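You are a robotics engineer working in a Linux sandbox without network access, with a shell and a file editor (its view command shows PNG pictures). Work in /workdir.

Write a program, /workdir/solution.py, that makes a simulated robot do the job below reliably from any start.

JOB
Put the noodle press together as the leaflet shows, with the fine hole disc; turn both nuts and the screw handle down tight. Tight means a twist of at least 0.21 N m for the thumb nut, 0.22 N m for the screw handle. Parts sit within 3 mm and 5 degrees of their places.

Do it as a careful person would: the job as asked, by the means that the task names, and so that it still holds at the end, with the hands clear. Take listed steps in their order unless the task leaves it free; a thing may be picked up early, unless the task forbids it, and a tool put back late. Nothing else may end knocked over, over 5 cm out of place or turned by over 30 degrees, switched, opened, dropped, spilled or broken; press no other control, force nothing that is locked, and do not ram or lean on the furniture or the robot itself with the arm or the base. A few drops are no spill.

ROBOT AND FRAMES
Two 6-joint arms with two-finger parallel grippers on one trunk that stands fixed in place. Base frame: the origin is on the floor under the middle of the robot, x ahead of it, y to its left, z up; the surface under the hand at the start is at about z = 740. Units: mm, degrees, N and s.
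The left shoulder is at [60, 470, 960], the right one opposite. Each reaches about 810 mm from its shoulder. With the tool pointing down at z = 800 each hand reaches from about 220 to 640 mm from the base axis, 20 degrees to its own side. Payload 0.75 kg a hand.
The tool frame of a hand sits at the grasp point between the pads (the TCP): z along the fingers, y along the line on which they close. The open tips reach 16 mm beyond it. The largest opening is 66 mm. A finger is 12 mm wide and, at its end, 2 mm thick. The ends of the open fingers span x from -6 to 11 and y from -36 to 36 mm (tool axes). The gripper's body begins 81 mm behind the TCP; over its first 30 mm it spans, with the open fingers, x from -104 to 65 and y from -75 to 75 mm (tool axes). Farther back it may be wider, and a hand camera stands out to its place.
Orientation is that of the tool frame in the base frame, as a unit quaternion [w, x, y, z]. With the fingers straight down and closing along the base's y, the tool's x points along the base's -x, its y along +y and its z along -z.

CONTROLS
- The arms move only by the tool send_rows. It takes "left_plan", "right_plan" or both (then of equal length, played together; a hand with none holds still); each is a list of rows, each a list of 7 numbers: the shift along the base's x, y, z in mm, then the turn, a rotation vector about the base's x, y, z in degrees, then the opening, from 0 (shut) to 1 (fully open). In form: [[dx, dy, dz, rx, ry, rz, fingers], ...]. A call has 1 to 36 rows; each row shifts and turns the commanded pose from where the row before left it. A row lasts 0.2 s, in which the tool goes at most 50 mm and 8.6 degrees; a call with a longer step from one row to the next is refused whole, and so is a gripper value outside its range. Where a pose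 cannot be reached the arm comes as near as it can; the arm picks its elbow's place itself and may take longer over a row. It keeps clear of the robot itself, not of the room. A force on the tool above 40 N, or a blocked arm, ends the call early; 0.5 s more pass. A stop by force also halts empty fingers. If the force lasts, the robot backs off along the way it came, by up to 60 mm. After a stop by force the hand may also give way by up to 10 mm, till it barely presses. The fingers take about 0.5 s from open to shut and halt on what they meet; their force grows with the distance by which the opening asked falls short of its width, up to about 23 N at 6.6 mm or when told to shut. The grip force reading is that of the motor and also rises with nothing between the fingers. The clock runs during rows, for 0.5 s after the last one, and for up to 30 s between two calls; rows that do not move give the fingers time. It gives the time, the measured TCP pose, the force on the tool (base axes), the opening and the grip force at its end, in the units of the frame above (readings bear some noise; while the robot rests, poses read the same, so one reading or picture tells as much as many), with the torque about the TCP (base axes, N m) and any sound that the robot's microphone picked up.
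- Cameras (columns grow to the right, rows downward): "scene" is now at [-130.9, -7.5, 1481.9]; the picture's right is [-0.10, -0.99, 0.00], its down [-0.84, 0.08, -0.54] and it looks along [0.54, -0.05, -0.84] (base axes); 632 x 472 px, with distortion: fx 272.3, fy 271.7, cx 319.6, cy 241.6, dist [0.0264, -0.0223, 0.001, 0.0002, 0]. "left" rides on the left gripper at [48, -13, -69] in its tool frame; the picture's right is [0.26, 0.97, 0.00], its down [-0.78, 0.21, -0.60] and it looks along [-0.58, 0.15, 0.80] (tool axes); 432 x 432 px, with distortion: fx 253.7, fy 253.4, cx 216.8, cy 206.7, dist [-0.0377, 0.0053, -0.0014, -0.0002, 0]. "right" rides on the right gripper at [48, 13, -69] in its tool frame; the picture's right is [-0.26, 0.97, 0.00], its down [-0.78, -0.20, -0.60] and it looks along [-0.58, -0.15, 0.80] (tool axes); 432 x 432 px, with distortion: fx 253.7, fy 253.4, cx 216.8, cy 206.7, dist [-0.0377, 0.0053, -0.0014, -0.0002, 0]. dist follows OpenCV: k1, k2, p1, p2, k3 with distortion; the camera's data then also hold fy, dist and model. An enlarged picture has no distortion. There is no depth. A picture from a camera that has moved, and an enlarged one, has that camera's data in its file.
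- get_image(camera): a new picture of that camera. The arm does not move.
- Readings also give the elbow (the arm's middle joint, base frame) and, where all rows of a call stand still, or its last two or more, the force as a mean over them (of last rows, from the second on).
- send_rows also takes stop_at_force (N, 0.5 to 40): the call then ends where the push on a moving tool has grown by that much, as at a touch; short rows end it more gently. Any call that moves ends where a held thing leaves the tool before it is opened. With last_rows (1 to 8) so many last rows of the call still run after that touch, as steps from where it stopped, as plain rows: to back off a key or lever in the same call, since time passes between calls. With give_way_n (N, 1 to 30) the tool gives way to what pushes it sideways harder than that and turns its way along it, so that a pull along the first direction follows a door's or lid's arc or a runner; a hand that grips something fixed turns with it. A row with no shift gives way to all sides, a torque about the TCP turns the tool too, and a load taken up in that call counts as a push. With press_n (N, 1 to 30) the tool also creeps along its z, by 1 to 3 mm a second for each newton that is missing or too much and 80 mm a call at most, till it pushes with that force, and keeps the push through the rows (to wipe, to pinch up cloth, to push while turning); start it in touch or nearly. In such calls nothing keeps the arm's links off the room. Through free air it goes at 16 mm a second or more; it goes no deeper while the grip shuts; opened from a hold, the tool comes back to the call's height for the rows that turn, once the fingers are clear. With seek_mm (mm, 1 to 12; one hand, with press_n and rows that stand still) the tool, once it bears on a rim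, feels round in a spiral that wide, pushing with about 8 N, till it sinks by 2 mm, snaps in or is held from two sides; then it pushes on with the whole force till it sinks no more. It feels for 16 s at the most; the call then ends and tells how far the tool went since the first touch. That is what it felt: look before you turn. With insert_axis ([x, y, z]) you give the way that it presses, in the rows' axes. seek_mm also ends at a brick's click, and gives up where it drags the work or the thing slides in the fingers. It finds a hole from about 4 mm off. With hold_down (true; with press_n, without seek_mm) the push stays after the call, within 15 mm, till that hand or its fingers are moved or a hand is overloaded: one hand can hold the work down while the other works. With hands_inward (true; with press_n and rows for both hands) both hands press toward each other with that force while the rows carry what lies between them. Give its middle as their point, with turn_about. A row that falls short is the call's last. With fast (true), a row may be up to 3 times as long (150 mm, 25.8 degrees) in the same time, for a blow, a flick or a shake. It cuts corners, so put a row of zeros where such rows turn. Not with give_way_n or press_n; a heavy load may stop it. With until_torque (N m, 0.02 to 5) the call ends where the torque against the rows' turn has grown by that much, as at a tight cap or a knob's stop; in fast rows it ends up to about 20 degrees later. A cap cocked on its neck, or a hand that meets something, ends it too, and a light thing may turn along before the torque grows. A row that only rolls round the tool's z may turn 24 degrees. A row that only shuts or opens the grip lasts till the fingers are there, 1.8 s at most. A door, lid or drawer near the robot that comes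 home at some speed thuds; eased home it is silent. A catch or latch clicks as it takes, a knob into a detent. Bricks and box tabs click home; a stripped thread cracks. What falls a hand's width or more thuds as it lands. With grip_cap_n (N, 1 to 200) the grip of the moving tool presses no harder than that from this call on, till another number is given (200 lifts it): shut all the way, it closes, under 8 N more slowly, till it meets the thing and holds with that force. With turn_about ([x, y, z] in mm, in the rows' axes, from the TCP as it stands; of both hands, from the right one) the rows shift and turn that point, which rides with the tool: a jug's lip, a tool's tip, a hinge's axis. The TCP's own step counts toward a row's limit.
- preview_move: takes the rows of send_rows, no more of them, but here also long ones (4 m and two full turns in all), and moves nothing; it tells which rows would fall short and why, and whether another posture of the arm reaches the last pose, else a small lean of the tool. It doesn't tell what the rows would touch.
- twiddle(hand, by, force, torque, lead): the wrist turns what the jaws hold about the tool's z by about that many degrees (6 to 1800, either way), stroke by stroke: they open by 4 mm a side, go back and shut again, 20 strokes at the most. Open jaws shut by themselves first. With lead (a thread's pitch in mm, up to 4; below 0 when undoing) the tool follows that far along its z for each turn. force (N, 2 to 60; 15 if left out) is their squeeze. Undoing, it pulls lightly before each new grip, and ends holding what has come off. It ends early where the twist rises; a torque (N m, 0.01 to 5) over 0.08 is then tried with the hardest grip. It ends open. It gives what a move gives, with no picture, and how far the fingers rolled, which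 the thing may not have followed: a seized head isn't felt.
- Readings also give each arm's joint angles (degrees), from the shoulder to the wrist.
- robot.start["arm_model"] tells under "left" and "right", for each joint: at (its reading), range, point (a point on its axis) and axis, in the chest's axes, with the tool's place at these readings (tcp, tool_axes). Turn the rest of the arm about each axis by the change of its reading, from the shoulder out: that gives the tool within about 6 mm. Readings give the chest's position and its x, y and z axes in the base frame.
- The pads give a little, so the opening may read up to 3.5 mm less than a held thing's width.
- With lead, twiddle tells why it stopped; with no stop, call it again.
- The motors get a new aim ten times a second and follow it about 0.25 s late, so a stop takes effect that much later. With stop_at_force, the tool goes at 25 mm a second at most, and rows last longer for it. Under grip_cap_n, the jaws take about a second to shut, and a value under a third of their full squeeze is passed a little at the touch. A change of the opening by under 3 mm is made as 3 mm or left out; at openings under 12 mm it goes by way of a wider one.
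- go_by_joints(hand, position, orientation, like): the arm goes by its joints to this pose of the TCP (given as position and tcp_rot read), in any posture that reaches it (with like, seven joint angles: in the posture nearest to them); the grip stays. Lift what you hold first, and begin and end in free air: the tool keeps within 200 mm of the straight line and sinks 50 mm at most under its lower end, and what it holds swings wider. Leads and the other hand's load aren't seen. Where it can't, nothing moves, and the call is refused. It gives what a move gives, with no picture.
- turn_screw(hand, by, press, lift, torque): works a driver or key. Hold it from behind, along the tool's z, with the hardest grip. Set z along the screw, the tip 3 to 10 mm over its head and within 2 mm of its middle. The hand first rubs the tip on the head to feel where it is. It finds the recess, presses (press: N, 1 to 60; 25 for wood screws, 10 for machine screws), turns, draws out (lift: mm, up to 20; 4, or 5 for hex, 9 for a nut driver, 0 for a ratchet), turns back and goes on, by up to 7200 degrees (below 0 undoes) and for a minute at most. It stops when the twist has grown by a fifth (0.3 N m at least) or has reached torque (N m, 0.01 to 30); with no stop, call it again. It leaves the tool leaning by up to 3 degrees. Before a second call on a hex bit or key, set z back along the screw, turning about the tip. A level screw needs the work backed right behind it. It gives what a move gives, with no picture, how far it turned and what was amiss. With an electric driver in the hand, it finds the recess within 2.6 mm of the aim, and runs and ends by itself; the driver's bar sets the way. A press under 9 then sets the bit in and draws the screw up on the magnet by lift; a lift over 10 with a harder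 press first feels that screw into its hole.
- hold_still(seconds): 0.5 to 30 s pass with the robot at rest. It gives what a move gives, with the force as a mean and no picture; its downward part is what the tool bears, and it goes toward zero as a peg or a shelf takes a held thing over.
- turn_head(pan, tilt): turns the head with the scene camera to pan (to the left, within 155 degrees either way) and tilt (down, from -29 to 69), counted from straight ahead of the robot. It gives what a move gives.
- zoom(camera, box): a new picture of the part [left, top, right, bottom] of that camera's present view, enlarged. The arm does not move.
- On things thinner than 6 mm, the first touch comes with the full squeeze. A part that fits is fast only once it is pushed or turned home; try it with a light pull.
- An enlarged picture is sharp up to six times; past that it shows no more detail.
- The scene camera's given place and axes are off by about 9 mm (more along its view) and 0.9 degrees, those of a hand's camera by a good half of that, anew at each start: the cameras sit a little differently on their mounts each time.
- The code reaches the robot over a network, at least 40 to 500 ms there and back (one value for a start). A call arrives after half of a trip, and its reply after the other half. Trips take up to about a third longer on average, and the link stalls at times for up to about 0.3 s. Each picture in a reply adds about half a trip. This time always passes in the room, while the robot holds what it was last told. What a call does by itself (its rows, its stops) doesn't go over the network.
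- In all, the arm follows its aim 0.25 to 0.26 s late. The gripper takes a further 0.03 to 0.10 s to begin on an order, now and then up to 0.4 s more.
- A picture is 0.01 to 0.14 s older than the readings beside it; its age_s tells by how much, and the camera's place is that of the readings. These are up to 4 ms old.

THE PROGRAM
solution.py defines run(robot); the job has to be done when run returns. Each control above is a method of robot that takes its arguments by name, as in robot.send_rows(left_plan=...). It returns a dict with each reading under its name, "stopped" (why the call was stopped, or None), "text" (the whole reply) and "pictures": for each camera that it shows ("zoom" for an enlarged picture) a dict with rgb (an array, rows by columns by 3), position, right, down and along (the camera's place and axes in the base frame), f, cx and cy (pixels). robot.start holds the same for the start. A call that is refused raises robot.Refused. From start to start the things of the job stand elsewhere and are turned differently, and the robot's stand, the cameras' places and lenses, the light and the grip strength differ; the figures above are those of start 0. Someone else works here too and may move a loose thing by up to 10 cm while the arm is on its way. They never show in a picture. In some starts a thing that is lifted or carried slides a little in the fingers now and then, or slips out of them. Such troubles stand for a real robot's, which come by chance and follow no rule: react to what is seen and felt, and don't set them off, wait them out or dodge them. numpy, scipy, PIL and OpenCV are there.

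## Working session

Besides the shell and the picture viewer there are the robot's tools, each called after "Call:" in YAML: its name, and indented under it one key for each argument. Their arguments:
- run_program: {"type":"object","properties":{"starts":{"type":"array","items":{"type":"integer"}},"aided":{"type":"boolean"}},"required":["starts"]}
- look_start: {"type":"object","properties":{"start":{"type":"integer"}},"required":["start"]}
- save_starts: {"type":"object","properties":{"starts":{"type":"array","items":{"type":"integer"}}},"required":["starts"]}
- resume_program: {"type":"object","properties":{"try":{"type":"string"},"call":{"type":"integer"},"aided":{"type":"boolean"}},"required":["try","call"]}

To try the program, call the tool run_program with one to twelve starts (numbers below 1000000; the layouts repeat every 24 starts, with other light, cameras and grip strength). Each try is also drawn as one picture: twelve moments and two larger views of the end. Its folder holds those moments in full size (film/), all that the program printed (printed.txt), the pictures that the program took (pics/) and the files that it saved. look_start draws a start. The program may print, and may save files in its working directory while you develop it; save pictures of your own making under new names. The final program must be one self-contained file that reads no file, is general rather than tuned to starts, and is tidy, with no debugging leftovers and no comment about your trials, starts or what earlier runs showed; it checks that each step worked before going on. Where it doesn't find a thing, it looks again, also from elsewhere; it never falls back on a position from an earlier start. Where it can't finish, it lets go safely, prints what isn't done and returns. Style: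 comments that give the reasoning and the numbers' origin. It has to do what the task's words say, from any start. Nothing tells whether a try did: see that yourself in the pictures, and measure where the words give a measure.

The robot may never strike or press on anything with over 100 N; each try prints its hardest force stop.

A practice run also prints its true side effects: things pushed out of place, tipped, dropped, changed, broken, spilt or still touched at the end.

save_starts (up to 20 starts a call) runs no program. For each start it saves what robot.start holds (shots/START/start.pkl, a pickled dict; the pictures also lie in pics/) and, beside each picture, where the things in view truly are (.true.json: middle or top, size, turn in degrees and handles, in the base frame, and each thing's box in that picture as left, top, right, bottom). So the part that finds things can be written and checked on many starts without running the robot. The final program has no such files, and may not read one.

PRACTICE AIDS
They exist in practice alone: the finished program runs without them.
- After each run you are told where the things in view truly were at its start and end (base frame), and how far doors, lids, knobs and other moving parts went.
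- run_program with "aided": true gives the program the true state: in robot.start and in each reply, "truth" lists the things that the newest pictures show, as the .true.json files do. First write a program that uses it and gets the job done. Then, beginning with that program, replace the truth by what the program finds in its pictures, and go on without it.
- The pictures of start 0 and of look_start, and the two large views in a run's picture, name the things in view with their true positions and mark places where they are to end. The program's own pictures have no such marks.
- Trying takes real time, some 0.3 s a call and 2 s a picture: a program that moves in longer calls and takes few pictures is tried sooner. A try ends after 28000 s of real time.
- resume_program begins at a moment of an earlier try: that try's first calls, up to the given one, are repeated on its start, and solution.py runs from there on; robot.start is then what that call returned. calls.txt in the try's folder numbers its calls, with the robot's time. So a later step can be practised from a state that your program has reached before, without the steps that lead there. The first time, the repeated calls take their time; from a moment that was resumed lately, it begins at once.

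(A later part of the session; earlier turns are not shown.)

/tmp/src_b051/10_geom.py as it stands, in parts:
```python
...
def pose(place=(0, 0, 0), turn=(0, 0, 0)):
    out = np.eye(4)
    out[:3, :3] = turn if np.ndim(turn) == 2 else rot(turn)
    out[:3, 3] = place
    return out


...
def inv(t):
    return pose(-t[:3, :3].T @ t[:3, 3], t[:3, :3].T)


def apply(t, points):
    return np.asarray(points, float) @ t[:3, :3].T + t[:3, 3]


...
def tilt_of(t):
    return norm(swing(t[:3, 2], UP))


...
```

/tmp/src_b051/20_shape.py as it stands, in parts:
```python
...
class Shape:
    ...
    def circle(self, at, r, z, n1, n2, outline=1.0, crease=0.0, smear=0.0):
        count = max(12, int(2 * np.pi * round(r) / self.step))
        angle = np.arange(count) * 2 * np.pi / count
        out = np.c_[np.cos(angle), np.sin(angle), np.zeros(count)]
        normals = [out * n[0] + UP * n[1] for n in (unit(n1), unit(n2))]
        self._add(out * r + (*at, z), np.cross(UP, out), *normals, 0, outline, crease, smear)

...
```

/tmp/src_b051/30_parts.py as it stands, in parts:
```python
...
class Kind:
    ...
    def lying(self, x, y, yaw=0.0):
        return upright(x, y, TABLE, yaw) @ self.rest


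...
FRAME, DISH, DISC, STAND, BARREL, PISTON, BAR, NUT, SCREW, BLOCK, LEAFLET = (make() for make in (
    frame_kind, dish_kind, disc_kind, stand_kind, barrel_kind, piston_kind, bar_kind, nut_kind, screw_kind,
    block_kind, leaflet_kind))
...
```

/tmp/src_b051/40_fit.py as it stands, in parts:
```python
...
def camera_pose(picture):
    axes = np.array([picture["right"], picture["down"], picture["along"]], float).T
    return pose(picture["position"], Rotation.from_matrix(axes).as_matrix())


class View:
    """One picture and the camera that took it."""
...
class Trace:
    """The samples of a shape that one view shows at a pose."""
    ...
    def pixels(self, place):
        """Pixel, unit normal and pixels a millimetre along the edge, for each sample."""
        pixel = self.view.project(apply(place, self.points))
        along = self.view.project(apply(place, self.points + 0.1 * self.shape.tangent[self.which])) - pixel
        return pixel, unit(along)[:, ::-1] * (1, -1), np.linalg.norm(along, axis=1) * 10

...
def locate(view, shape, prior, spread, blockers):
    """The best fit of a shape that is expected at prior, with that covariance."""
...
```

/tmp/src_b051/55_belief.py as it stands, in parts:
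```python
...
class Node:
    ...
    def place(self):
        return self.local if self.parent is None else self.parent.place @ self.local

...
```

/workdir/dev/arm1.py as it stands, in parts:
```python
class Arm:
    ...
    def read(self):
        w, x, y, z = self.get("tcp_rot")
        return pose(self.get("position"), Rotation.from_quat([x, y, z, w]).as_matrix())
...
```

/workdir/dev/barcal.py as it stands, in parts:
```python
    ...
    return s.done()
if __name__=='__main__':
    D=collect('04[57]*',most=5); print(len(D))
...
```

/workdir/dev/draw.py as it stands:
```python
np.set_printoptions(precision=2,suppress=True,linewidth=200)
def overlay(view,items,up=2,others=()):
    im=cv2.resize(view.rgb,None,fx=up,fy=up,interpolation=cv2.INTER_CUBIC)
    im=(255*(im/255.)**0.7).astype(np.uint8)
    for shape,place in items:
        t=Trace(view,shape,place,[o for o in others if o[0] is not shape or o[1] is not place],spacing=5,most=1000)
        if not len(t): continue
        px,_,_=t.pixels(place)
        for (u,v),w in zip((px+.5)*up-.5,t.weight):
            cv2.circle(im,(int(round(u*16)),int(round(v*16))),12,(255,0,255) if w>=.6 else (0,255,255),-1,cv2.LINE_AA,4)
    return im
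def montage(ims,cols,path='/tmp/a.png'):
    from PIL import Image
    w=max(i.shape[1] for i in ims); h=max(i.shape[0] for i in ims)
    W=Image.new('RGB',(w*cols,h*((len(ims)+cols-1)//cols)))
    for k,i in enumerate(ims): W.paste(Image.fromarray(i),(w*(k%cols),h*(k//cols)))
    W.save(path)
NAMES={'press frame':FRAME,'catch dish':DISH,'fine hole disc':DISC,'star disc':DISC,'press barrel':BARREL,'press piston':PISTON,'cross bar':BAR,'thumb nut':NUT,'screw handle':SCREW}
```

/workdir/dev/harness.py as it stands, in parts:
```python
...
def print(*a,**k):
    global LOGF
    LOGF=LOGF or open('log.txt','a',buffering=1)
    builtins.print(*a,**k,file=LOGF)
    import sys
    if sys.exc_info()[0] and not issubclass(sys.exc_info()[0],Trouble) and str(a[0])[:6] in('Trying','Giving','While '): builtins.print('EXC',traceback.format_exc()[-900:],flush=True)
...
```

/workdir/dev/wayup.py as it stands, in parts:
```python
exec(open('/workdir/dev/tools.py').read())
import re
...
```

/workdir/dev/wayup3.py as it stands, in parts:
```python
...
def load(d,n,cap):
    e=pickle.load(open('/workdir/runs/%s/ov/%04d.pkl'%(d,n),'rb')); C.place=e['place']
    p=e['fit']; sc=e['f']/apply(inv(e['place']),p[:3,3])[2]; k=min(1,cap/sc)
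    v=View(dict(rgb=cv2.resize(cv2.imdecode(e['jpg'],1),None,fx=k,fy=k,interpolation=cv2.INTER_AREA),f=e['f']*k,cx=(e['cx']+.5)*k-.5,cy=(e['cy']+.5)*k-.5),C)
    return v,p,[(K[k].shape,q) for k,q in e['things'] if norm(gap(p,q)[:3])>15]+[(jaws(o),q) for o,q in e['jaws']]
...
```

```bash
cd /workdir && sed -n 510,732p solution.py; sed -n 779,826p solution.py; sed -n 900,964p solution.py; cat dev/tools.py | head -30
```

```text
# ---------------------------------------------------------------- fitting shapes to pictures

def camera_pose(picture):
    axes = np.array([picture["right"], picture["down"], picture["along"]], float).T
    return pose(picture["position"], Rotation.from_matrix(axes).as_matrix())


class View:
    """One picture and the camera that took it."""

    def __init__(self, picture, camera):
        self.rgb = np.ascontiguousarray(picture["rgb"])
        self.f, self.cx, self.cy = picture["f"], picture["cx"], picture["cy"]
        self.camera, self.place = camera, camera.place
        self.height, self.width = self.rgb.shape[:2]
        # The root lifts the contrast in the dark green parts to that of the bright ones.
        self.tone = cv2.GaussianBlur(np.sqrt(self.rgb.astype(np.float32) + 6), (0, 0), 0.7)
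        self._maps = {}

    @property
    def eye(self):
        return self.place[:3, 3]

    def local(self, points):
        return (np.asarray(points, float) - self.eye) @ self.place[:3, :3]

    def project(self, points):
        local = self.local(points)
        return local[..., :2] / np.maximum(local[..., 2:], 1.0) * self.f + (self.cx, self.cy)

    def rates(self, points, about):
        """How the points' pixels change with a shift, and with a turn about the given point (n x 2 x 6)."""
        local = self.local(points)
        flat = np.concatenate([np.tile(np.eye(2), (len(local), 1, 1)), -(local[:, :2] / local[:, 2:])[..., None]], 2)
        shift = flat @ self.place[:3, :3].T * (self.f / local[:, 2])[:, None, None]
        return np.concatenate([shift, np.radians(np.cross((points - about)[:, None], shift))], 2)

    def scale(self, point):
        """Pixels to a millimetre at that point."""
        return self.f / max(self.local(point)[2], 1.0)

    def inside(self, pixel, margin=3):
        return ((pixel > margin) & (pixel < (self.width - 1 - margin, self.height - 1 - margin))).all(-1)

    def sample(self, pixel, image=None):
        pixel = np.asarray(pixel, np.float32)
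        flat = pixel.reshape(len(pixel), -1, 2)
        out = cv2.remap(self.tone if image is None else image, flat, None, cv2.INTER_LINEAR,
                        borderMode=cv2.BORDER_REPLICATE)
        return out.reshape(*pixel.shape[:-1], -1)

    def edge_maps(self, shrink):
        """Edge strength (0 to 255) for eight directions, in a picture shrunk by that factor."""
        if shrink not in self._maps:
            xx = xy = yy = 0
            for channel in range(3):
                small = cv2.resize(self.tone[..., channel], None, fx=1 / shrink, fy=1 / shrink,
                                   interpolation=cv2.INTER_AREA)
                gx, gy = (cv2.Sobel(small, cv2.CV_32F, *d, ksize=3, scale=1 / 8) for d in ((1, 0), (0, 1)))
                xx, xy, yy = xx + gx * gx, xy + gx * gy, yy + gy * gy
            strength, angle = np.sqrt(xx + yy), np.arctan2(2 * xy, xx - yy)
            del small, gx, gy, xx, xy, yy
            # What stands out from its surroundings counts: soft shadows and busy print do not.
            strength /= strength + 0.12 + cv2.GaussianBlur(strength, (0, 0), 3)
            maps = self._maps[shrink] = np.empty((8, *angle.shape), np.uint8)
            for k in range(8):
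                sharp = strength * np.clip(np.cos(angle - np.float32(k * np.pi / 4)), 0, 1) ** 2
                maps[k] = cv2.GaussianBlur(cv2.dilate(sharp, np.ones((3, 3))) + sharp, (0, 0), 0.6) * 127.5
        return self._maps[shrink]

    def edge_window(self, shrink, low, high):
        """The part of the edge maps between these corners, scaled to 1, with faint edges beyond the picture."""
        maps = self.edge_maps(shrink)
        (left, top), (right, bottom) = np.clip([low, high], 0, maps.shape[:0:-1])
        border = (0, 0), (top - low[1], high[1] - bottom), (left - low[0], high[0] - right)
        return np.pad(maps[:, top:bottom, left:right] / np.float32(255), border, constant_values=0.12)


def hidden(points, eye, blockers):
    """Which points lie behind any of the blockers, each a shape and its pose."""
    out = np.zeros(len(points), bool)
    rays = unit(points - eye)
    for shape, place in blockers:
        centre = apply(place, shape.middle) - eye
        near = ~out & (np.linalg.norm(np.cross(rays, centre), axis=1) < shape.size / 2 + 30)
        if near.any():
            back = inv(place)
            out[near] = shape.hides(apply(back, points[near]), apply(back, eye))
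    return out


class Trace:
    """The samples of a shape that one view shows at a pose."""

    def __init__(self, view, shape, place, blockers=(), spacing=4.0, most=500, whole=False):
        self.view, self.shape = view, shape
        eye = apply(inv(place), view.eye)
        points, weight, out = shape.edges(eye)
        world = apply(place, points)
        which = np.flatnonzero((weight > 0) & (view.local(world)[:, 2] > 20)
                               & (whole | view.inside(view.project(world))))
        stride = max(1.0, spacing / (shape.step * view.scale(apply(place, shape.middle))), len(which) / most / 1.5)
        which = which[np.arange(0, len(which) - 0.5, stride).astype(int)]
        lifted = points[which] + 0.35 * out[which]
        seen = ~shape.hides(lifted, eye)
        seen[seen] = ~hidden(apply(place, lifted[seen]), view.eye, blockers)
        self.which, self.weight = which[seen], weight[which[seen]]
        self.points = points[self.which]

    def __len__(self):
        return len(self.which)

    def pixels(self, place):
        """Pixel, unit normal and pixels a millimetre along the edge, for each sample."""
        pixel = self.view.project(apply(place, self.points))
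        along = self.view.project(apply(place, self.points + 0.1 * self.shape.tangent[self.which])) - pixel
        return pixel, unit(along)[:, ::-1] * (1, -1), np.linalg.norm(along, axis=1) * 10

    def directions(self, place):
        """Which of the eight edge maps each sample belongs to."""
        normal = self.pixels(place)[1]
        return np.round(np.arctan2(normal[:, 1], normal[:, 0]) * 8 / np.pi).astype(int) % 8

    def search(self, place, reach):
        """Keeps, for each sample, the four strongest edges within reach pixels across it."""
        self.start, self.normal, density = self.pixels(place)
        across = np.arange(-reach - 2, reach + 2.1, 0.5)
        length = np.maximum(3.0, self.shape.smear[self.which] * density)
        along = self.normal[:, ::-1] * (1, -1) * length[:, None]
        spots = (self.start[:, None, None] + across[None, :, None, None] * self.normal[:, None, None]
                 + np.linspace(-0.4, 0.4, 5)[None, None, :, None] * along[:, None, None])
        profile = self.view.sample(spots).mean(2)
        slope = np.linalg.norm(profile[:, 3:] - profile[:, :-3], axis=2) / 1.5
        left, mid, right = slope[:, :-2], slope[:, 1:-1], slope[:, 2:]
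        peak = np.where((mid > left) & (mid >= right), mid, 0)
        best = np.argsort(-peak, axis=1)[:, :4]
        left, mid, right, peak = (np.take_along_axis(v, best, 1) for v in (left, mid, right, peak))
        self.offset = across[best + 1] + 0.75 + 0.25 * (left - right) / np.minimum(left - 2 * mid + right, -1e-6)
        # A slope of 0.15 a pixel is about twice the grain; the floor under a peak takes soft shading out.
        peak = np.maximum(peak - np.quantile(slope, 0.3, axis=1)[:, None], 0)
        self.strength = peak ** 2 / (peak ** 2 + 0.15 ** 2) * (0.35 + 0.65 * peak / (peak.max(1, keepdims=True) + 1e-6))

    def misfit(self, place, spread):
        """Distance to the likeliest edge, its weight, and how the distance changes with the pose."""
        world = apply(place, self.points)
        moved = ((self.view.project(world) - self.start) * self.normal).sum(1)
        distance = self.offset - moved[:, None]
        likely = self.strength / (1 + (distance / spread) ** 2) ** 2
        best = likely.argmax(1)[:, None]
        distance, likely = (np.take_along_axis(v, best, 1)[:, 0] for v in (distance, likely))
        return distance, likely, (self.normal[:, None] @ self.view.rates(world, place[:3, 3]))[:, 0]


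class Fit:
    """A fitted pose and its covariance. score is the share of the expected edges that were found, count
    their number, and surprise the squared distance from where it was expected, in standard deviations."""

    def __init__(self, place, spread, score=0.0, count=0, surprise=0.0):
        self.place, self.spread, self.score, self.count, self.surprise = place, spread, score, count, surprise

    @property
    def merit(self):
        return self.score * self.count / (self.count + 8) - 0.003 * self.surprise


def refine(view, shape, place, prior, spread, blockers, reach):
    """Moves a shape from place till its edges lie on the picture's, held to prior by the covariance spread."""
    stiffness = np.linalg.inv(spread)
    for reach in [r for r in (14, 9, 5, 3) if r <= reach] + [2, 2]:
        trace = Trace(view, shape, place, blockers)
        if len(trace) < 6:
            return Fit(prior, spread)
        trace.search(place, reach)
        for width in np.geomspace(0.8 * reach, max(0.8, reach / 3), 4):
            distance, likely, rates = trace.misfit(place, width)
            # Neighbouring samples share their errors, so each counts as good to two pixels only.
            weight = trace.weight * likely / max(2.0, width) ** 2
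            info = stiffness + rates.T @ (rates * weight[:, None])
            place = nudged(place, np.linalg.solve(info, stiffness @ gap(place, prior) + rates.T @ (weight * distance)))
    away = gap(prior, place)
    score = np.average(np.minimum(1, 2 * likely), weights=trace.weight)
    return Fit(place, np.linalg.inv(info), score, len(trace), away @ stiffness @ away)


def slide(view, shape, place, blockers, reach):
    """Slides the shape's edges over the picture by up to reach pixels; gives the best scores and shifts."""
    shrink = int(np.clip(round(shape.size * view.scale(apply(place, shape.middle)) / 130), 1, 3))
    trace = Trace(view, shape, place, blockers, spacing=3 * shrink, most=160)
    if len(trace) < 6:
        return []
    span = int(min(reach, view.width / 2) / shrink) + 1
    spots = ((trace.pixels(place)[0] + 0.5) / shrink).astype(int)
    maps = view.edge_window(shrink, spots.min(0) - span, spots.max(0) + span + 1)
    total = np.zeros((2 * span + 1,) * 2, np.float32)
    for (u, v), direction, weight in zip(spots - spots.min(0), trace.directions(place), trace.weight / trace.weight.sum()):
        total += weight * maps[direction, v:v + 2 * span + 1, u:u + 2 * span + 1]
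    peaks = sorted(np.argwhere(total == cv2.dilate(total, np.ones((5, 5)))), key=lambda p: -total[p[0], p[1]])
    return [(total[v, u], (np.array([u, v]) - span) * shrink) for v, u in peaks[:4]]


def locate(view, shape, prior, spread, blockers):
    """The best fit of a shape that is expected at prior, with that covariance."""
    trace = Trace(view, shape, prior, blockers)
    if len(trace) < 6:
        return Fit(prior, spread)
    rates = view.rates(apply(prior, trace.points), prior[:3, 3])
    mean, root = rates.mean(0), np.linalg.cholesky(spread)
    scatter = mean @ spread @ mean.T + np.eye(2)
    gain = spread @ mean.T @ np.linalg.inv(scatter)
    # Sliding covers the shift in the picture; the greatest change of the outline beyond that needs its own starts.
    _, bends, ways = np.linalg.svd((rates - mean).reshape(-1, 6) @ root / np.sqrt(len(rates)), full_matrices=False)
    starts = []
    for times in (0, -1.6, 1.6) if bends[0] > 3 else (0,):
        place = nudged(prior, times * root @ ways[0])
        for score, shift in slide(view, shape, place, blockers, 4 * np.sqrt(np.trace(scatter)) + 2):
            unlikely = shift @ np.linalg.solve(scatter, shift) + times ** 2
            starts.append((score - 0.002 * unlikely, nudged(place, gain @ shift)))
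    starts.sort(key=lambda start: -start[0])
    fits = [refine(view, shape, place, prior, spread, blockers, 5 + 2 * bends[0])
            for place in [prior] + [place for _, place in starts[:3]]]
    return max(fits, key=lambda fit: fit.merit)


# ---------------------------------------------------------------- what is believed, and how surely

class Belief:
    """One Kalman filter over the poses of all things, the cameras' mounts and the arms' errors.

    The readings are some degrees off, so only pictures tie a hand to a part. Every fit of a shape in a picture
    measures the pose between a camera and a thing, and corrects all that has a share in that pose.
    """

    def __init__(self):
        self.nodes, self.spread = [], np.zeros((0, 0))

    def add(self, node, size):
        self.nodes.append(node)
        self.spread = np.pad(self.spread, (0, size))
        return slice(len(self.spread) - size, len(self.spread))

    def rates(self, node, point):
        """How a node's pose, taken about that point, changes with the whole state."""
        out = np.zeros((6, len(self.spread)))
        while node is not None:
            out[:, node.slots] = lever(point - node.place[:3, 3]) @ node.rates()
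            node = node.parent
        return out

    def between(self, node, other):
        """The same for the pose of one node as seen from another, and the covariance of that pose."""
        point = node.place[:3, 3]
        rates = self.rates(node, point) - self.rates(other, point)
        return rates, rates @ self.spread @ rates.T

    def expect(self, node, camera):
        """As between, plus what a fit errs by of itself: 0.1 % of the distance, and 0.3 % along the sight line."""
        rates, spread = self.between(node, camera)
        sight = node.place[:3, 3] - camera.place[:3, 3]
        spread += np.diag(np.square([0.001 * norm(sight)] * 3 + [0.05] * 3))
        spread[:3, :3] += np.outer(sight, sight) * 0.003 ** 2
        return rates, spread

    def take(self, node, camera, fit):
        rates, spread = self.expect(node, camera)
        gain = self.spread @ rates.T @ np.linalg.inv(spread)
        change = gain @ gap(node.place, fit.place)
        self.spread -= gain @ (spread - fit.spread) @ gain.T
        self.spread = (self.spread + self.spread.T) / 2
        for each in self.nodes:
            each.correct(change[each.slots])


class Camera(Node):
    def __init__(self, rig, name, arm, sigma):
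        self.rig, self.name, self.arm = rig, name, arm
        picture = rig.last["pictures"][name]
        self.told, self.count = camera_pose(picture), 1
        if arm:
            self.told = inv(arm.read) @ self.told
        super().__init__(rig.belief, arm, arm.place @ self.told if arm else self.told, sigma)
        self.whole = View(picture, self)
        self.size = np.array([self.whole.width, self.whole.height], float)

    def sees(self, points, tool=None):
        """The points' pixels, and which of them are in the picture (with the tool there, if given)."""
        self.whole.place = self.place if tool is None else tool @ self.local
        pixel = self.whole.project(points)
        return pixel, self.whole.inside(pixel, 6) & (self.whole.local(points)[:, 2] > 30)

    def enlarge(self, low, high):
        picture = self.rig.ask("zoom", camera=self.name, box=[float(v) for v in (*low, *high)])["pictures"]["zoom"]
        if self.arm:
            # The arm creeps, and the picture tells the reading of its own moment, more finely than a call does.
            # The mount that ties the two is the mean over all pictures.
            self.count += 1
            self.told = nudged(self.told, gap(self.told, inv(self.arm.called) @ camera_pose(picture)) / self.count)
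            self.arm.note(camera_pose(picture) @ inv(self.told))
        return picture

    def shoot(self, points=None, margin=0.0):
        """A picture, enlarged (which also undistorts it) to show the points with so many mm round them."""
        middle = half = self.size / 2
        if points is not None:
            pixel, shown = self.sees(points)
            if shown.any():
                scale = self.whole.scale(points[shown].mean(0))
                border = margin * scale + 5
                low, high = (pixel.min(0) - border).clip(0, self.size), (pixel.max(0) + border).clip(0, self.size)
                # It is sharp up to six times; and the shapes are not true enough for over 4.5 pixels a millimetre.
                half = half * min(max(((high - low) / self.size).max(), 1 / 6, scale / 4.5), 1)
                middle = ((low + high) / 2).clip(half, self.size - half)
        return View(self.enlarge(middle - half, middle + half), self)

    def panorama(self, points, times=4.5):
        """One large picture of the points, blended from overlapping enlargements."""
        pixel = self.sees(points)[0]
        low, high = pixel.min(0).clip(0, self.size), pixel.max(0).clip(0, self.size)
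        tile = self.size / times
        f, centre = self.whole.f * times, ((self.whole.cx, self.whole.cy) - low) * times
        size = tuple(int(v) for v in (high - low) * times)
        ramps = [np.minimum(np.arange(n), np.arange(n)[::-1]).clip(0, 40) for n in self.size[::-1]]
        feather = np.outer(*ramps).astype(np.float32)[..., None]
        total = np.zeros((*size[::-1], 4), np.float32)
        for corner in itertools.product(*(np.linspace(a, b - t, int((b - a - t) / (0.85 * t)) + 2)
                                          for a, b, t in zip(low, high, tile))):
            picture = self.enlarge(corner, corner + tile)
            scale = f / picture["f"]
            move = np.c_[np.eye(2) * scale, centre - scale * np.array([picture["cx"], picture["cy"]])]
            left, top = move[:, 2].clip(0).astype(int)
            part = total[top:top + len(feather) + 20, left:left + len(feather[0]) + 20]
            move[:, 2] -= left, top
            part += cv2.warpAffine(np.dstack([picture["rgb"] * feather, feather]), move, part.shape[1::-1])
        total[..., :3] /= np.maximum(total[..., 3:], 1e-3)
        return View(dict(rgb=total[..., :3].astype(np.uint8), f=f, cx=centre[0], cy=centre[1]), self)


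import pickle,glob,sys,os,time
for _f in sorted(glob.glob('/workdir/src/*.py')):
    exec(compile(open(_f).read(),_f,'exec'))
exec(open('/workdir/dev/draw.py').read())
```

```bash
cd /workdir && for r in 18 19; do python3 - $r <<'E'
import json,os,sys,glob
d='/workdir/runs/051_start'+sys.argv[1]
out=[];prev=None
for f in sorted(glob.glob(d+'/pics/*_zoom.json'),key=lambda f:int(os.path.basename(f).split('_')[0])):
    j=json.load(open(f)); p=j['position']; n=int(os.path.basename(f).split('_')[0])
    k='S' if p[2]>1400 else 'H'
    if k=='S':
        if prev!='S': out.append('\n[%d scene]'%n)
    else: out.append('%d(%d,%d,%d)'%(n,*p))
    prev=k
print(' '.join(out)[:5200]); print(j)
E
done
```

```text
[4 scene] 22(266,309,1133) 24(266,309,1133) 26(266,309,1133) 29(302,140,1084) 32(487,189,1106) 37(265,-310,1135) 39(265,-310,1135) 42(265,-310,1135) 44(318,-122,1074) 47(497,-135,1102) 
[50 scene] 68(423,-135,886) 69(423,-135,886) 70(423,-135,886) 
[73 scene] 91(517,-109,924) 95(500,-82,916) 100(472,-72,906) 102(456,-90,907) 104(443,-106,907) 106(429,-123,908) 108(415,-137,909) 113(439,-172,927) 117(349,-61,943) 119(365,-84,935) 124(367,-119,924) 126(347,-135,922) 128(333,-149,921) 130(319,-164,921) 132(308,-178,920) 137(286,-143,937) 141(384,-162,930) 144(357,-164,921) 149(332,-172,911) 151(338,-179,911) 155(380,-176,928) 
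[157 scene] 175(239,9,840) 177(236,23,817) 181(234,28,802) 183(234,27,803) 191(234,27,803) 197(231,34,812) 201(486,-266,856) 202(486,-266,856) 204(485,-265,807) 206(434,-234,802) 208(407,-214,800) 212(407,-215,800) 214(407,-215,800) 222(183,-142,891) 223(183,-142,891) 225(481,-170,1030) 226(481,-170,1030) 229(256,-100,897) 232(267,-100,872) 236(272,-100,858) 241(278,-102,868) 247(276,-101,848) 255(182,-144,892) 256(182,-144,893) 258(482,-175,1029) 259(482,-175,1029) 
[261 scene] 278(357,281,902) 280(350,281,875) 285(352,281,860) 287(352,281,844) 291(353,282,868) 296(359,-120,988) 297(359,-120,988) 299(363,-121,932) 301(361,-122,931) 307(362,-123,932) 311(361,-123,933) 316(362,-121,961) 317(362,-121,961) 
[320 scene] 338(528,64,861) 340(527,61,834) 344(528,63,820) 350(520,67,822) 356(295,-98,949) 357(295,-98,948) 359(299,-97,904) 361(296,-99,900) 369(296,-98,900) 371(296,-98,901) 377(296,-100,899) 384(297,-102,917) 385(297,-102,917) 
[388 scene] 405(381,-378,929) 407(379,-381,900) 409(378,-378,886) 414(378,-377,896) 416(321,-158,1039) 417(321,-158,1039) 420(321,-159,1015) 425(322,-158,1015) 429(322,-158,1017) 436(326,-158,982) 437(326,-158,982) 441(323,-237,1118) 442(323,-237,1118) 
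[444 scene] 460(298,-182,1053) 461(298,-182,1053) 463(298,-181,1053) 464(298,-181,1053) 466(457,-162,1059) 467(457,-162,1059) 
[469 scene] 485(300,-182,1051) 486(300,-182,1051) 489(298,-181,1053) 490(298,-181,1053) 492(426,-157,1068) 493(426,-157,1068) 
[496 scene] 512(300,-182,1052) 513(300,-182,1052) 515(298,-180,1052) 516(298,-180,1052) 518(420,-203,1059) 519(420,-203,1058) 
[522 scene] 538(301,-182,1052) 539(301,-182,1052) 541(298,-182,1052) 542(298,-182,1052) 544(370,-82,1071) 545(370,-82,1071) 
[547 scene] 563(302,-182,1052) 564(302,-182,1052) 566(297,-182,1052) 567(297,-182,1052) 569(327,-124,1076) 570(327,-124,1076) 574(386,-128,1020) 576(386,-131,992) 579(385,-130,978) 584(386,-131,986) 586(385,-126,1055) 587(385,-126,1055) 589(383,-126,1028) 591(383,-126,1029) 597(380,-126,1030) 598(380,-126,1030) 600(381,-127,1029) 601(381,-127,1029) 609(380,-127,992) 610(380,-127,992) 
[612 scene] 629(538,-379,891) 631(536,-377,860) 636(537,-377,846) 642(537,-378,855) 644(337,-154,1076) 645(337,-154,1076) 647(336,-158,1055) 652(335,-157,1055) 659(338,-159,1049) 660(338,-159,1050) 
[662 scene] 680(358,-53,892) 682(358,-48,861) 685(357,-49,847) 690(358,-49,855) 695(378,-25,1062) 696(378,-25,1062) 698(377,-27,1049) 701(377,-25,1051) 704(377,-26,1035) 709(457,-53,1047) 719(457,-52,1045) 725(459,-52,1045) 731(459,-51,1044) 739(459,-51,1044) 747(458,-51,1046) 756(459,-51,1042) 764(458,-50,1041) 786(455,-42,1045) 801(461,-66,1075) 
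[805 scene] 822(571,-280,880) 824(568,-278,848) 828(570,-279,834) 833(573,-279,846) 835(405,-299,859) 841(408,-293,848) 
[843 scene] 860(415,-276,885) 862(415,-277,857) 865(414,-276,843) 871(417,-276,852) 873(288,-216,1065) 874(288,-216,1065) 876(288,-216,1054) 879(288,-214,1054) 881(288,-215,1053) 883(289,-214,1053) 885(287,-215,1053) 888(288,-216,1038) 893(379,-181,1043) 901(378,-178,1047) 908(378,-179,1043) 915(377,-178,1044) 921(378,-178,1046) 928(379,-177,1042) 937(379,-179,1039) 945(379,-177,1040) 963(366,-219,1076) 
[965 scene] 982(540,-140,877) 984(539,-141,847) 987(539,-141,834) 992(538,-144,840) 997(300,-91,981) 998(300,-91,981) 1003(373,-143,1144) 1005(327,-148,1137) 1006(327,-148,1137) 1008(327,-151,1127) 1012(327,-151,1127) 1016(327,-151,1073) 1022(397,-169,1104) 1032(346,-167,1097) 1043(345,-166,1099) 1051(341,-166,1098) 1059(345,-168,1094) 1069(343,-170,1098) 1077(343,-166,1096) 1087(343,-167,1096) 1096(343,-168,1095) 1104(342,-167,1092) 1112(342,-168,1093) 1120(341,-167,1092) 1134(337,-87,1095) 
[1136 scene] 1153(167,-228,943) 1154(167,-228,943) 1157(461,-301,968) 1158(461,-301,968)
{'position': [461.3, -301.6, 968.9], 'right': [0.1792, -0.7553, -0.6304], 'down': [-0.8335, -0.457, 0.3106], 'along': [-0.5227, 0.4698, -0.7114], 'f': 944.6, 'cx': 209.7, 'cy': 426.3, 'age_s': 0.037}

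[4 scene] 23(265,312,1134) 25(265,312,1134) 28(266,312,1134) 30(349,113,1077) 33(328,-20,1099) 38(265,-313,1136) 41(265,-313,1137) 43(265,-313,1137) 46(347,-145,1082) 49(538,-184,1111) 
[52 scene] 71(411,-264,892) 73(414,-269,858) 76(414,-267,845) 82(418,-263,858) 85(493,-507,866) 92(496,-505,861) 96(540,-149,923) 101(520,-124,918) 105(498,-109,906) 108(477,-128,906) 110(464,-138,907) 112(444,-150,908) 114(426,-158,908) 119(447,-191,928) 123(375,-74,938) 127(389,-104,931) 131(380,-133,920) 134(355,-135,919) 136(331,-139,918) 138(312,-139,917) 140(293,-141,917) 142(282,-141,917) 145(281,-141,917) 147(282,-141,917) 149(281,-141,917) 153(269,-100,932) 
[156 scene] 174(479,420,901) 176(480,410,871) 178(484,407,860) 184(491,403,869) 186(301,29,922) 187(300,29,921) 189(302,26,873) 
[190 scene] 193(326,-29,868) 195(337,-56,868) 199(339,-57,869) 203(339,-58,867) 211(265,40,894) 212(265,40,894) 214(420,-2,957) 215(420,-2,957) 221(354,-207,903) 223(349,-200,872) 230(350,-193,862) 235(349,-188,869) 239(354,-178,854) 247(377,-264,943) 248(377,-264,943) 250(351,15,1034) 252(351,15,1034) 
[254 scene] 270(346,270,860) 273(355,269,832) 275(345,274,813) 277(345,274,799) 281(345,274,822) 283(324,-44,944) 284(324,-44,944) 287(327,-45,888) 290(326,-45,885) 295(324,-47,917) 296(323,-48,918) 
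[298 scene] 316(460,141,871) 318(456,139,841) 321(457,138,827) 327(459,137,834) 331(324,-39,961) 332(324,-39,961) 334(329,-41,912) 339(328,-42,914) 347(328,-42,912) 356(327,-41,910) 363(326,-42,923) 364(326,-42,923) 
[366 scene] 383(282,-356,944) 385(281,-354,914) 392(281,-354,899) 397(281,-357,909) 399(327,-119,1051) 400(327,-119,1052) 402(328,-120,1027) 409(328,-120,1027) 412(328,-121,1027) 415(328,-121,1027) 423(331,-122,989) 424(332,-122,989) 427(269,-125,1063) 428(269,-125,1063) 
[430 scene] 446(314,-229,1123) 447(314,-229,1123) 449(326,-202,1067) 450(325,-202,1067) 452(424,-151,1081) 453(424,-151,1081) 458(391,-124,1013) 460(386,-127,989) 465(387,-127,975) 470(387,-126,981) 472(382,-120,1056) 473(382,-120,1056) 475(384,-122,1026) 481(383,-121,1027) 483(379,-118,1030) 490(376,-116,1028) 492(375,-112,1028) 498(369,-112,1030) 511(370,-102,1028) 516(366,-105,1030) 526(367,-91,1028) 527(367,-91,1028) 528(367,-91,1027) 531(347,-371,932) 537(353,-368,920) 
[539 scene] 556(303,-372,945) 558(300,-371,912) 562(299,-372,900) 567(300,-373,908) 570(327,-129,1063) 571(327,-129,1063) 573(329,-130,1038) 577(330,-129,1039) 581(331,-123,1040) 588(330,-123,1000) 589(330,-123,1000) 
[591 scene] 609(410,-420,889) 611(416,-421,866) 615(413,-420,849) 620(409,-420,855) 622(331,-110,1071) 623(330,-110,1071) 625(326,-112,1057) 630(329,-113,1058) 632(328,-113,1057) 638(328,-113,1057) 645(329,-112,1053) 646(329,-112,1053) 
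[648 scene] 666(357,-35,885) 668(367,-37,858) 673(362,-36,844) 679(362,-37,843) 684(367,-35,858) 686(258,-175,1062) 687(258,-175,1062) 689(259,-178,1054) 695(259,-176,1054) 700(259,-177,1052) 703(259,-176,1038) 708(343,-129,1038) 716(340,-127,1043) 722(340,-127,1045) 729(341,-126,1043) 739(340,-126,1040) 745(340,-125,1042) 753(341,-125,1037) 763(339,-126,1036) 775(339,-125,1036) 785(342,-144,1077) 
[788 scene] 805(378,208,894) 807(376,206,861) 811(377,207,846) 813(377,207,847) 818(377,207,856) 820(277,48,875) 826(279,48,862) 
[828 scene] 846(286,5,882) 848(288,3,856) 854(287,6,843) 862(287,5,841) 867(290,8,856) 870(438,-132,1069) 871(438,-132,1069) 873(436,-129,1056) 877(437,-130,1057) 880(437,-130,1042) 885(478,-73,1046) 891(479,-73,1046) 901(478,-72,1044) 910(479,-72,1043) 920(478,-71,1040) 928(478,-70,1036) 939(478,-71,1042) 952(478,-71,1037) 965(472,-102,1074) 
[968 scene] 985(437,-492,882) 987(437,-494,854) 990(432,-494,837) 995(438,-492,849) 997(425,-277,993) 998(425,-277,993) 1003(380,-187,1140) 1005(317,-145,1136) 1006(317,-145,1136) 1008(323,-146,1123) 1013(321,-147,1125) 1015(321,-146,1125) 1019(322,-145,1071) 1025(393,-156,1109) 1036(339,-151,1094) 1044(340,-153,1088) 1054(336,-154,1099) 1062(336,-152,1091) 1073(338,-151,1091) 1084(337,-154,1096) 1092(336,-155,1093) 1102(338,-151,1087) 1113(339,-150,1089) 1124(340,-152,1087) 1135(337,-149,1080) 1150(326,-79,1100) 
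[1152 scene] 1169(322,-303,893) 1170(322,-303,893) 1172(442,-253,924) 1173(442,-253,924)
{'position': [442.9, -253.9, 924.2], 'right': [0.2325, -0.7261, -0.6471], 'down': [-0.8135, -0.5098, 0.2798], 'along': [-0.5331, 0.4614, -0.7092], 'f': 727.6, 'cx': 211.8, 'cy': 371.8, 'age_s': 0.09}
```

```bash
cd /workdir && cat dev/draw.py | head -40; cat > dev/pist.py <<'E'
exec(open('/workdir/dev/tools.py').read())
import json
np.set_printoptions(precision=1,suppress=True,linewidth=200)
class Cam: arm=None
def view(run,n):
    f='/workdir/runs/%s/pics/%03d_zoom'%(run,n); j=json.load(open(f+'.json')); j['rgb']=cv2.imread(f+'.png')[...,::-1]
    c=Cam(); c.place=camera_pose(j); return View(j,c)
D=lambda *s:np.diag(np.square(s))
def frame_in(v,guesses):
    fits=[locate(v,FRAME.shape,g,D(15,15,10,3,3,8),[(BARREL.shape,g@pose((0,0,78)))]) for g in guesses]
    return max(fits,key=lambda f:f.merit)
if __name__=='__main__':
  tiles=[]
  for run,pairs,c in (('051_start18',[(441,442),(460,461),(463,464),(466,467),(489,490),(492,493),(518,519),(544,545)],(365,-165)),('051_start19',[(427,428),(446,447),(449,450),(452,453)],(365,-150))):
    g=[FRAME.lying(c[0]+dx,c[1]+dy,yaw) for dx in(-25,25) for dy in(-25,25) for yaw in range(0,180,20)]
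    best=None
    for a,b in pairs:
        v=view(run,a); F=frame_in(v,g if best is None or best.score<.6 else [best.place]); best=F
        w=view(run,b); fb=[(FRAME.shape,F.place)]
        B=locate(w,BARREL.shape,F.place@pose((0,0,78)),D(1,1,1,1,1,.1),fb+[(PISTON.shape,F.place@pose((0,0,78)))])
        s=''
        for d in ((2,2,3,4,4,1),(1,1,3,.5,.5,1)):
            P=locate(w,PISTON.shape,B.place,D(*d),fb+[(BARREL.shape,B.place)]); off=inv(B.place)@P.place
            s+=' | sc %.2f n %d base %s top %s tilt %.1f'%(P.score,P.count,off[:3,3],apply(off,(0,0,75))[:2],tilt_of(off))
        print(run,b,'F %.2f'%F.score,F.place[:2,3],'B %.2f'%B.score,s,flush=True)
        im=np.ascontiguousarray(w.rgb[...,::-1]); t=Trace(w,PISTON.shape,B.place,fb+[(BARREL.shape,B.place)])
        for p in t.pixels(B.place)[0]: cv2.circle(im,(int(p[0]),int(p[1])),1,(0,255,0),-1)
        cv2.putText(im,str(b),(3,20),0,.7,(0,0,255),2); tiles.append(cv2.resize(im,(345,345)))
  cv2.imwrite('/tmp/a.png',np.vstack([np.hstack(tiles[i:i+4]) for i in (0,4,8)]))
E
time python3 dev/pist.py
```

```text
np.set_printoptions(precision=2,suppress=True,linewidth=200)
def overlay(view,items,up=2,others=()):
    im=cv2.resize(view.rgb,None,fx=up,fy=up,interpolation=cv2.INTER_CUBIC)
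    im=(255*(im/255.)**0.7).astype(np.uint8)
    for shape,place in items:
        t=Trace(view,shape,place,[o for o in others if o[0] is not shape or o[1] is not place],spacing=5,most=1000)
        if not len(t): continue
        px,_,_=t.pixels(place)
        for (u,v),w in zip((px+.5)*up-.5,t.weight):
            cv2.circle(im,(int(round(u*16)),int(round(v*16))),12,(255,0,255) if w>=.6 else (0,255,255),-1,cv2.LINE_AA,4)
    return im
def montage(ims,cols,path='/tmp/a.png'):
    from PIL import Image
    w=max(i.shape[1] for i in ims); h=max(i.shape[0] for i in ims)
    W=Image.new('RGB',(w*cols,h*((len(ims)+cols-1)//cols)))
    for k,i in enumerate(ims): W.paste(Image.fromarray(i),(w*(k%cols),h*(k//cols)))
    W.save(path)
NAMES={'press frame':FRAME,'catch dish':DISH,'fine hole disc':DISC,'star disc':DISC,'press barrel':BARREL,'press piston':PISTON,'cross bar':BAR,'thumb nut':NUT,'screw handle':SCREW}
051_start18 442 F 0.77 [ 409.9 -142.6] B 0.64  | sc 0.85 n 216 base [-1.1 -1.4  1.5] top [-0.2 -0.5] tilt 1.0 | sc 0.82 n 214 base [-0.7 -1.3  1.3] top [-0.1 -0.5] tilt 0.8
051_start18 461 F 0.80 [ 401.8 -140. ] B 0.82  | sc 0.91 n 198 base [ 1.3 -0.9 -0.6] top [ 0.3 -0.5] tilt 0.8 | sc 0.85 n 204 base [ 0.6 -0.5 -0.5] top [ 0.3 -0.5] tilt 0.2
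051_start18 464 F 0.84 [ 402.1 -140.1] B 0.80  | sc 0.90 n 200 base [ 1.3 -0.9 -0.8] top [ 0.5 -0.5] tilt 0.7 | sc 0.84 n 203 base [ 0.6 -0.5 -0.6] top [ 0.4 -0.5] tilt 0.2
051_start18 467 F 0.66 [ 396.1 -130.1] B 0.69  | sc 0.76 n 222 base [ 0.7 -0.5  0.5] top [ 0.2 -0.8] tilt 0.5 | sc 0.76 n 224 base [ 0.7 -0.5  0.4] top [ 0.2 -0.6] tilt 0.4
051_start18 490 F 0.80 [ 401.7 -140.1] B 0.81  | sc 0.90 n 198 base [ 1.3 -0.9 -0.8] top [ 0.4 -0.5] tilt 0.7 | sc 0.83 n 202 base [ 0.6 -0.5 -0.7] top [ 0.4 -0.5] tilt 0.1
051_start18 493 F 0.76 [ 390.1 -126.5] B 0.66  | sc 0.70 n 242 base [ 1.3 -1.3  0.7] top [ 0.1 -0.8] tilt 1.0 | sc 0.71 n 241 base [ 1.2 -1.3  1. ] top [ 0.1 -0.4] tilt 1.0
051_start18 519 F 0.71 [ 393. -127.] B 0.67  | sc 0.80 n 216 base [ 0.5 -1.6  1.2] top [ 0.  -0.7] tilt 0.8 | sc 0.76 n 218 base [ 0.5 -1.3  1. ] top [ 0.1 -0.7] tilt 0.6
051_start18 545 F 0.78 [ 386.2 -128.7] B 0.77  | sc 0.90 n 242 base [ 1.1 -1.2 -1.1] top [-0.4 -0.4] tilt 1.3 | sc 0.89 n 243 base [ 0.9 -1.2 -0.9] top [-0.3 -0.4] tilt 1.1
051_start19 428 F 0.71 [ 379.8 -118.5] B 0.74  | sc 0.90 n 199 base [ 2.1 -1.2 -1. ] top [ 1.2 -0.8] tilt 0.8 | sc 0.80 n 202 base [ 1.  -0.8 -0.7] top [ 1.  -0.8] tilt 0.1
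051_start19 447 F 0.78 [ 387.1 -123.4] B 0.55  | sc 0.83 n 211 base [ 0.5 -2.   2. ] top [ 0.2 -1.3] tilt 0.6 | sc 0.81 n 210 base [ 0.7 -1.8  1.7] top [ 0.3 -1.2] tilt 0.5
051_start19 450 F 0.80 [ 382.4 -121.1] B 0.73  | sc 0.81 n 213 base [ 1.2 -0.2 -0.3] top [ 0.7 -0.6] tilt 0.5 | sc 0.79 n 211 base [ 1.  -0.4 -0.2] top [ 0.7 -0.6] tilt 0.3
051_start19 453 F 0.74 [ 381.  -117.2] B 0.71  | sc 0.66 n 252 base [ 0.   0.3 -0.6] top [ 0.8 -1.1] tilt 1.2 | sc 0.66 n 252 base [ 0.3 -0.1 -0.1] top [ 0.6 -0.7] tilt 0.5
real	0m20.250s
user	0m20.609s
sys	0m0.172s
```

```bash
cd /workdir && for d in runs/04[3-9]_* runs/050_*; do [ -f $d/log.txt ] && { echo -n "$(basename $d): "; grep -h -E "ADVANCED (barrel|piston) True|inspected (piston|barrel)|TROUBLE the (piston|barrel) (does|is off)" $d/log.txt | sed 's/^\[[^]]*\] *//' | tr '\n' ';' | cut -c1-330; echo; }; done | grep -v ': $'; echo; grep -h -A12 "let go piston \[" runs/050_*/log.txt | grep -E "sees piston" | cut -c1-200; echo;  grep -h -A8 "let go barrel \[" runs/050_*/log.txt | grep -E "sees barrel" | cut -c1-200
```

```text
043_start101: ADVANCED barrel True [0.1 1.3 0.3];ADVANCED piston True [ 0.2 -0.5  0.6];

043_start51: ADVANCED barrel True [0.2 1.2 0.1];ADVANCED piston True [ 0.9 -0.3  0.5];

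043_start57: ADVANCED barrel True [0.1 1.5 0.3];ADVANCED piston True [ 1.1 -1.   0.5];

043_start58: ADVANCED barrel True [0.3 1.6 0.1];ADVANCED piston True [ 0.9 -1.2  0.6];

043_start72: ADVANCED barrel True [0.5 1.3 0.3];ADVANCED piston True [ 1.6 -0.5  0.7];

043_start73: ADVANCED barrel True [1.1 1.7 0.3];ADVANCED piston True [ 0.7 -0.7  0.7];

043_start74: ADVANCED barrel True [1.  0.3 0.1];ADVANCED piston True [1.2 0.5 0.8];

043_start77: ADVANCED barrel True [0.1 1.5 0.4];ADVANCED piston True [ 0.7 -0.5  0.5];

043_start79: ADVANCED barrel True [0.3 1.4 0.5];ADVANCED piston True [ 1.3 -0.2  0.9];

043_start98: ADVANCED barrel True [1.4 0.3 0. ];

044_start101: ADVANCED barrel True [0.6 1.3 0.4];ADVANCED piston True [ 0.6 -0.8  0.5];

044_start120: ADVANCED barrel True [0.2 1.4 0.3];

044_start121: ADVANCED barrel True [0.3 1.7 0.4];ADVANCED piston True [ 0.9 -0.3  1. ];

044_start123: ADVANCED barrel True [0.2 1.3 0. ];ADVANCED piston True [ 0.3 -0.6  0.7];

044_start124: ADVANCED barrel True [0.8 1.4 0.4];ADVANCED piston True [ 1.  -0.6  0.8];

044_start126: ADVANCED barrel True [ 1.1 -0.   0.2];ADVANCED piston True [0.3 0.5 0.7];

044_start127: ADVANCED barrel True [0.2 1.5 0.4];ADVANCED piston True [ 1.1 -0.5  0.7];

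044_start128: ADVANCED barrel True [1.3 1.5 0.1];ADVANCED piston True [ 0.4 -0.8  0.7];

044_start74: ADVANCED barrel True [1.  0.1 0.1];ADVANCED piston True [0.4 0.8 0.9];

044_start98: ADVANCED barrel True [1.8 0.2 0. ];ADVANCED piston True [1.8 0.9 0.8];

045_start120: ADVANCED barrel True [1.2 1.4 0.3];ADVANCED piston True [ 0.5 -0.6  0.7];

045_start125: ADVANCED barrel True [0.5 1.6 0.4];ADVANCED piston True [ 0.5 -0.4  0.7];

045_start129: ADVANCED barrel True [0.4 1.4 0.3];ADVANCED piston True [ 0.8 -1.3  0.7];

045_start130: ADVANCED barrel True [2.2 0.1 0.1];ADVANCED piston True [1.2 0.3 0.7];

045_start131: ADVANCED barrel True [0.3 1.3 0.4];ADVANCED piston True [ 1.1 -0.7  0.7];

045_start145: ADVANCED barrel True [1.1 1.5 0.1];ADVANCED piston True [ 0.8 -0.5  0.9];

045_start147: ADVANCED barrel True [0.2 1.3 0.2];

045_start148: ADVANCED barrel True [0.8 0.7 0.2];

045_start150: ADVANCED barrel True [ 1.1 -0.   0.1];ADVANCED piston True [0.7 0.2 0.7];

045_start98: ADVANCED barrel True [ 1.9 -0.   0.1];ADVANCED piston True [1.  0.5 0.8];

047_start144: ADVANCED barrel True [0.5 1.3 0.4];ADVANCED piston True [ 0.7 -0.7  0.9];

047_start147: ADVANCED barrel True [0.6 1.4 0.1];ADVANCED piston True [ 1.2 -0.6  0.8];

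047_start148: ADVANCED barrel True [0.2 1.3 0.4];ADVANCED piston True [ 1.  -0.6  1. ];

047_start151: ADVANCED barrel True [0.3 1.8 0.3];ADVANCED piston True [ 0.7 -0.2  0.5];

047_start169: ADVANCED barrel True [0.5 1.5 0.4];ADVANCED piston True [ 1.1 -0.6  0.7];

047_start170: ADVANCED barrel True [0.7 0.2 0. ];ADVANCED piston True [2.1 0.7 1. ];

047_start173: ADVANCED barrel True [0.7 1.4 0.4];ADVANCED piston True [ 0.9 -1.1  0.8];

047_start176: ADVANCED barrel True [1.  1.3 0.2];ADVANCED piston True [ 0.6 -0.4  0.7];

047_start177: ADVANCED barrel True [1.6 1.5 0.2];ADVANCED piston True [ 0.8 -0.8  0.7];

050_start168: ADVANCED barrel True [0.2 1.3 0.4];ADVANCED piston True [ 1.1 -0.5  0.9];

050_start171: ADVANCED barrel True [0.7 1.6 0. ];ADVANCED piston True [ 1.  -1.1  0.9];

050_start172: ADVANCED barrel True [0.3 1.2 0.3];ADVANCED piston True [ 1.  -0.7  0.4];

050_start174: ADVANCED barrel True [ 0.8 -0.2  0.3];ADVANCED piston True [0.7 0.2 0.3];

050_start175: ADVANCED barrel True [0.3 1.5 0.4];ADVANCED piston True [ 0.9 -0.2  0.4];

050_start178: ADVANCED barrel True [0.3 1.6 0.1];ADVANCED piston True [ 0.4 -0.8  0.4];

050_start194: ADVANCED barrel True [1.4 0.1 0.1];ADVANCED piston True [ 1.1 -0.   0.8];

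050_start197: ADVANCED barrel True [1.  1.4 0.3];ADVANCED piston True [ 0.6 -1.   0.7];

050_start200: ADVANCED barrel True [0.4 1.8 0.1];ADVANCED piston True [ 1.4 -1.   0.9];

050_start203: ADVANCED barrel True [1.2 1.  0.2];ADVANCED piston True [ 0.8 -0.6  0.7];


    [324] right sees piston  ok sc 0.90 n 222 sur 0.7 d [-0.3 -1.1 -0.5  0.7 -0.5  0. ] err [ 3.8  0.  -4.5] tilt 0.8/0
    [461] left sees piston  ok sc 0.81 n 208 sur 0.9 d [ 0.6 -0.9 -1.4 -0.2 -0.9  0. ] err [ 1.6 -4.3 -4.8] tilt 1.1/0
    [362] right sees piston  ok sc 0.80 n 212 sur 0.7 d [ 1.1  0.2 -0.9  0.4 -0.2 -0. ] err [ 4.  -0.1 -4.9] tilt 0.4/0
    [364] right sees piston  ok sc 0.86 n 208 sur 0.3 d [ 0.8  0.2  0.2  0.1 -0.3  0. ] err [ 5.3  2.1 -5. ] tilt 0.4/0
    [312] right sees piston  ok sc 0.88 n 242 sur 0.4 d [-0.3 -0.9 -0.2  0.3 -0.2 -0. ] err [-8.8  0.8 -4.2] tilt 0.4/0
    [390] right sees piston  ok sc 0.89 n 239 sur 0.3 d [ 0.3 -0.3 -1.   0.2 -0.4  0. ] err [-1.7 -2.8 -4.3] tilt 0.5/0
    [445] right sees piston  ok sc 0.90 n 225 sur 0.7 d [ 0.3 -1.2 -0.   0.3 -0.8  0. ] err [ 2.3  0.2 -4.6] tilt 0.7/0
    [327] left sees piston  ok sc 0.92 n 204 sur 0.6 d [-0.  -0.7 -1.2 -0.4 -0.6  0. ] err [-2.4  4.7 -4.9] tilt 0.9/0
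    [467] right sees piston  ok sc 0.87 n 216 sur 1.3 d [ 0.6 -1.4 -1.2  0.4 -0.8  0. ] err [ 0.8 -0.9 -4.3] tilt 0.9/0
    [302] left sees piston  ok sc 0.89 n 213 sur 0.5 d [-0.5 -0.7 -0.7 -0.1 -0.7  0. ] err [ 3.8  1.2 -4.7] tilt 0.9/0

    [273] right sees barrel  ok sc 0.73 n 303 sur 0.5 d [ 0.1  0.   1.5 -0.2 -0.4 -0. ] err [3.7 0.7 1.3] tilt 0.3/0
    [359] left sees barrel  ok sc 0.72 n 290 sur 1.0 d [ 0.5 -0.6  1.9 -0.  -0.   0. ] err [ 1.3 -3.6  1.3] tilt 0.4/180
    [315] right sees barrel  ok sc 0.70 n 296 sur 0.5 d [ 0.1  0.3  1.3 -0.1 -0.3 -0. ] err [3.  0.4 1.2] tilt 0.3/0
    [286] right sees barrel  ok sc 0.74 n 229 sur 0.3 d [ 0.3 -0.8 -0.2 -0.3 -0.1  0. ] err [ 5.4  1.3 -0.2] tilt 0.3/0
    [260] right sees barrel  ok sc 0.72 n 302 sur 0.7 d [ 0.2 -0.3  1.7 -0.2 -0.3 -0. ] err [-8.2  2.2  1.4] tilt 0.4/0
    [328] left sees barrel  ok sc 0.82 n 292 sur 0.8 d [ 0.2 -0.2  1.9 -0.1 -0.  -0. ] err [-1.5 -2.1  1.6] tilt 0.0/0
    [389] left sees barrel  ok sc 0.87 n 210 sur 0.9 d [-1.4  0.1  0.2 -0.  -0.1  0. ] err [1.5 0.6 0.3] tilt 0.2/0
    [277] left sees barrel  ok sc 0.83 n 318 sur 1.1 d [-0.8 -0.8  1.6  0.2 -0.3 -0. ] err [-3.   3.9  1.2] tilt 0.3/0
    [397] left sees barrel  ok sc 0.74 n 292 sur 1.1 d [-0.3 -0.3  2.2  0.1  0.   0. ] err [ 0.9 -1.4  1.9] tilt 0.1/0
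    [214] left sees barrel  ok sc 0.71 n 287 sur 1.0 d [ 1.3  0.4  1.2 -0.2 -0.  -0. ] err [5.5 3.8 1. ] tilt 0.3/0
```

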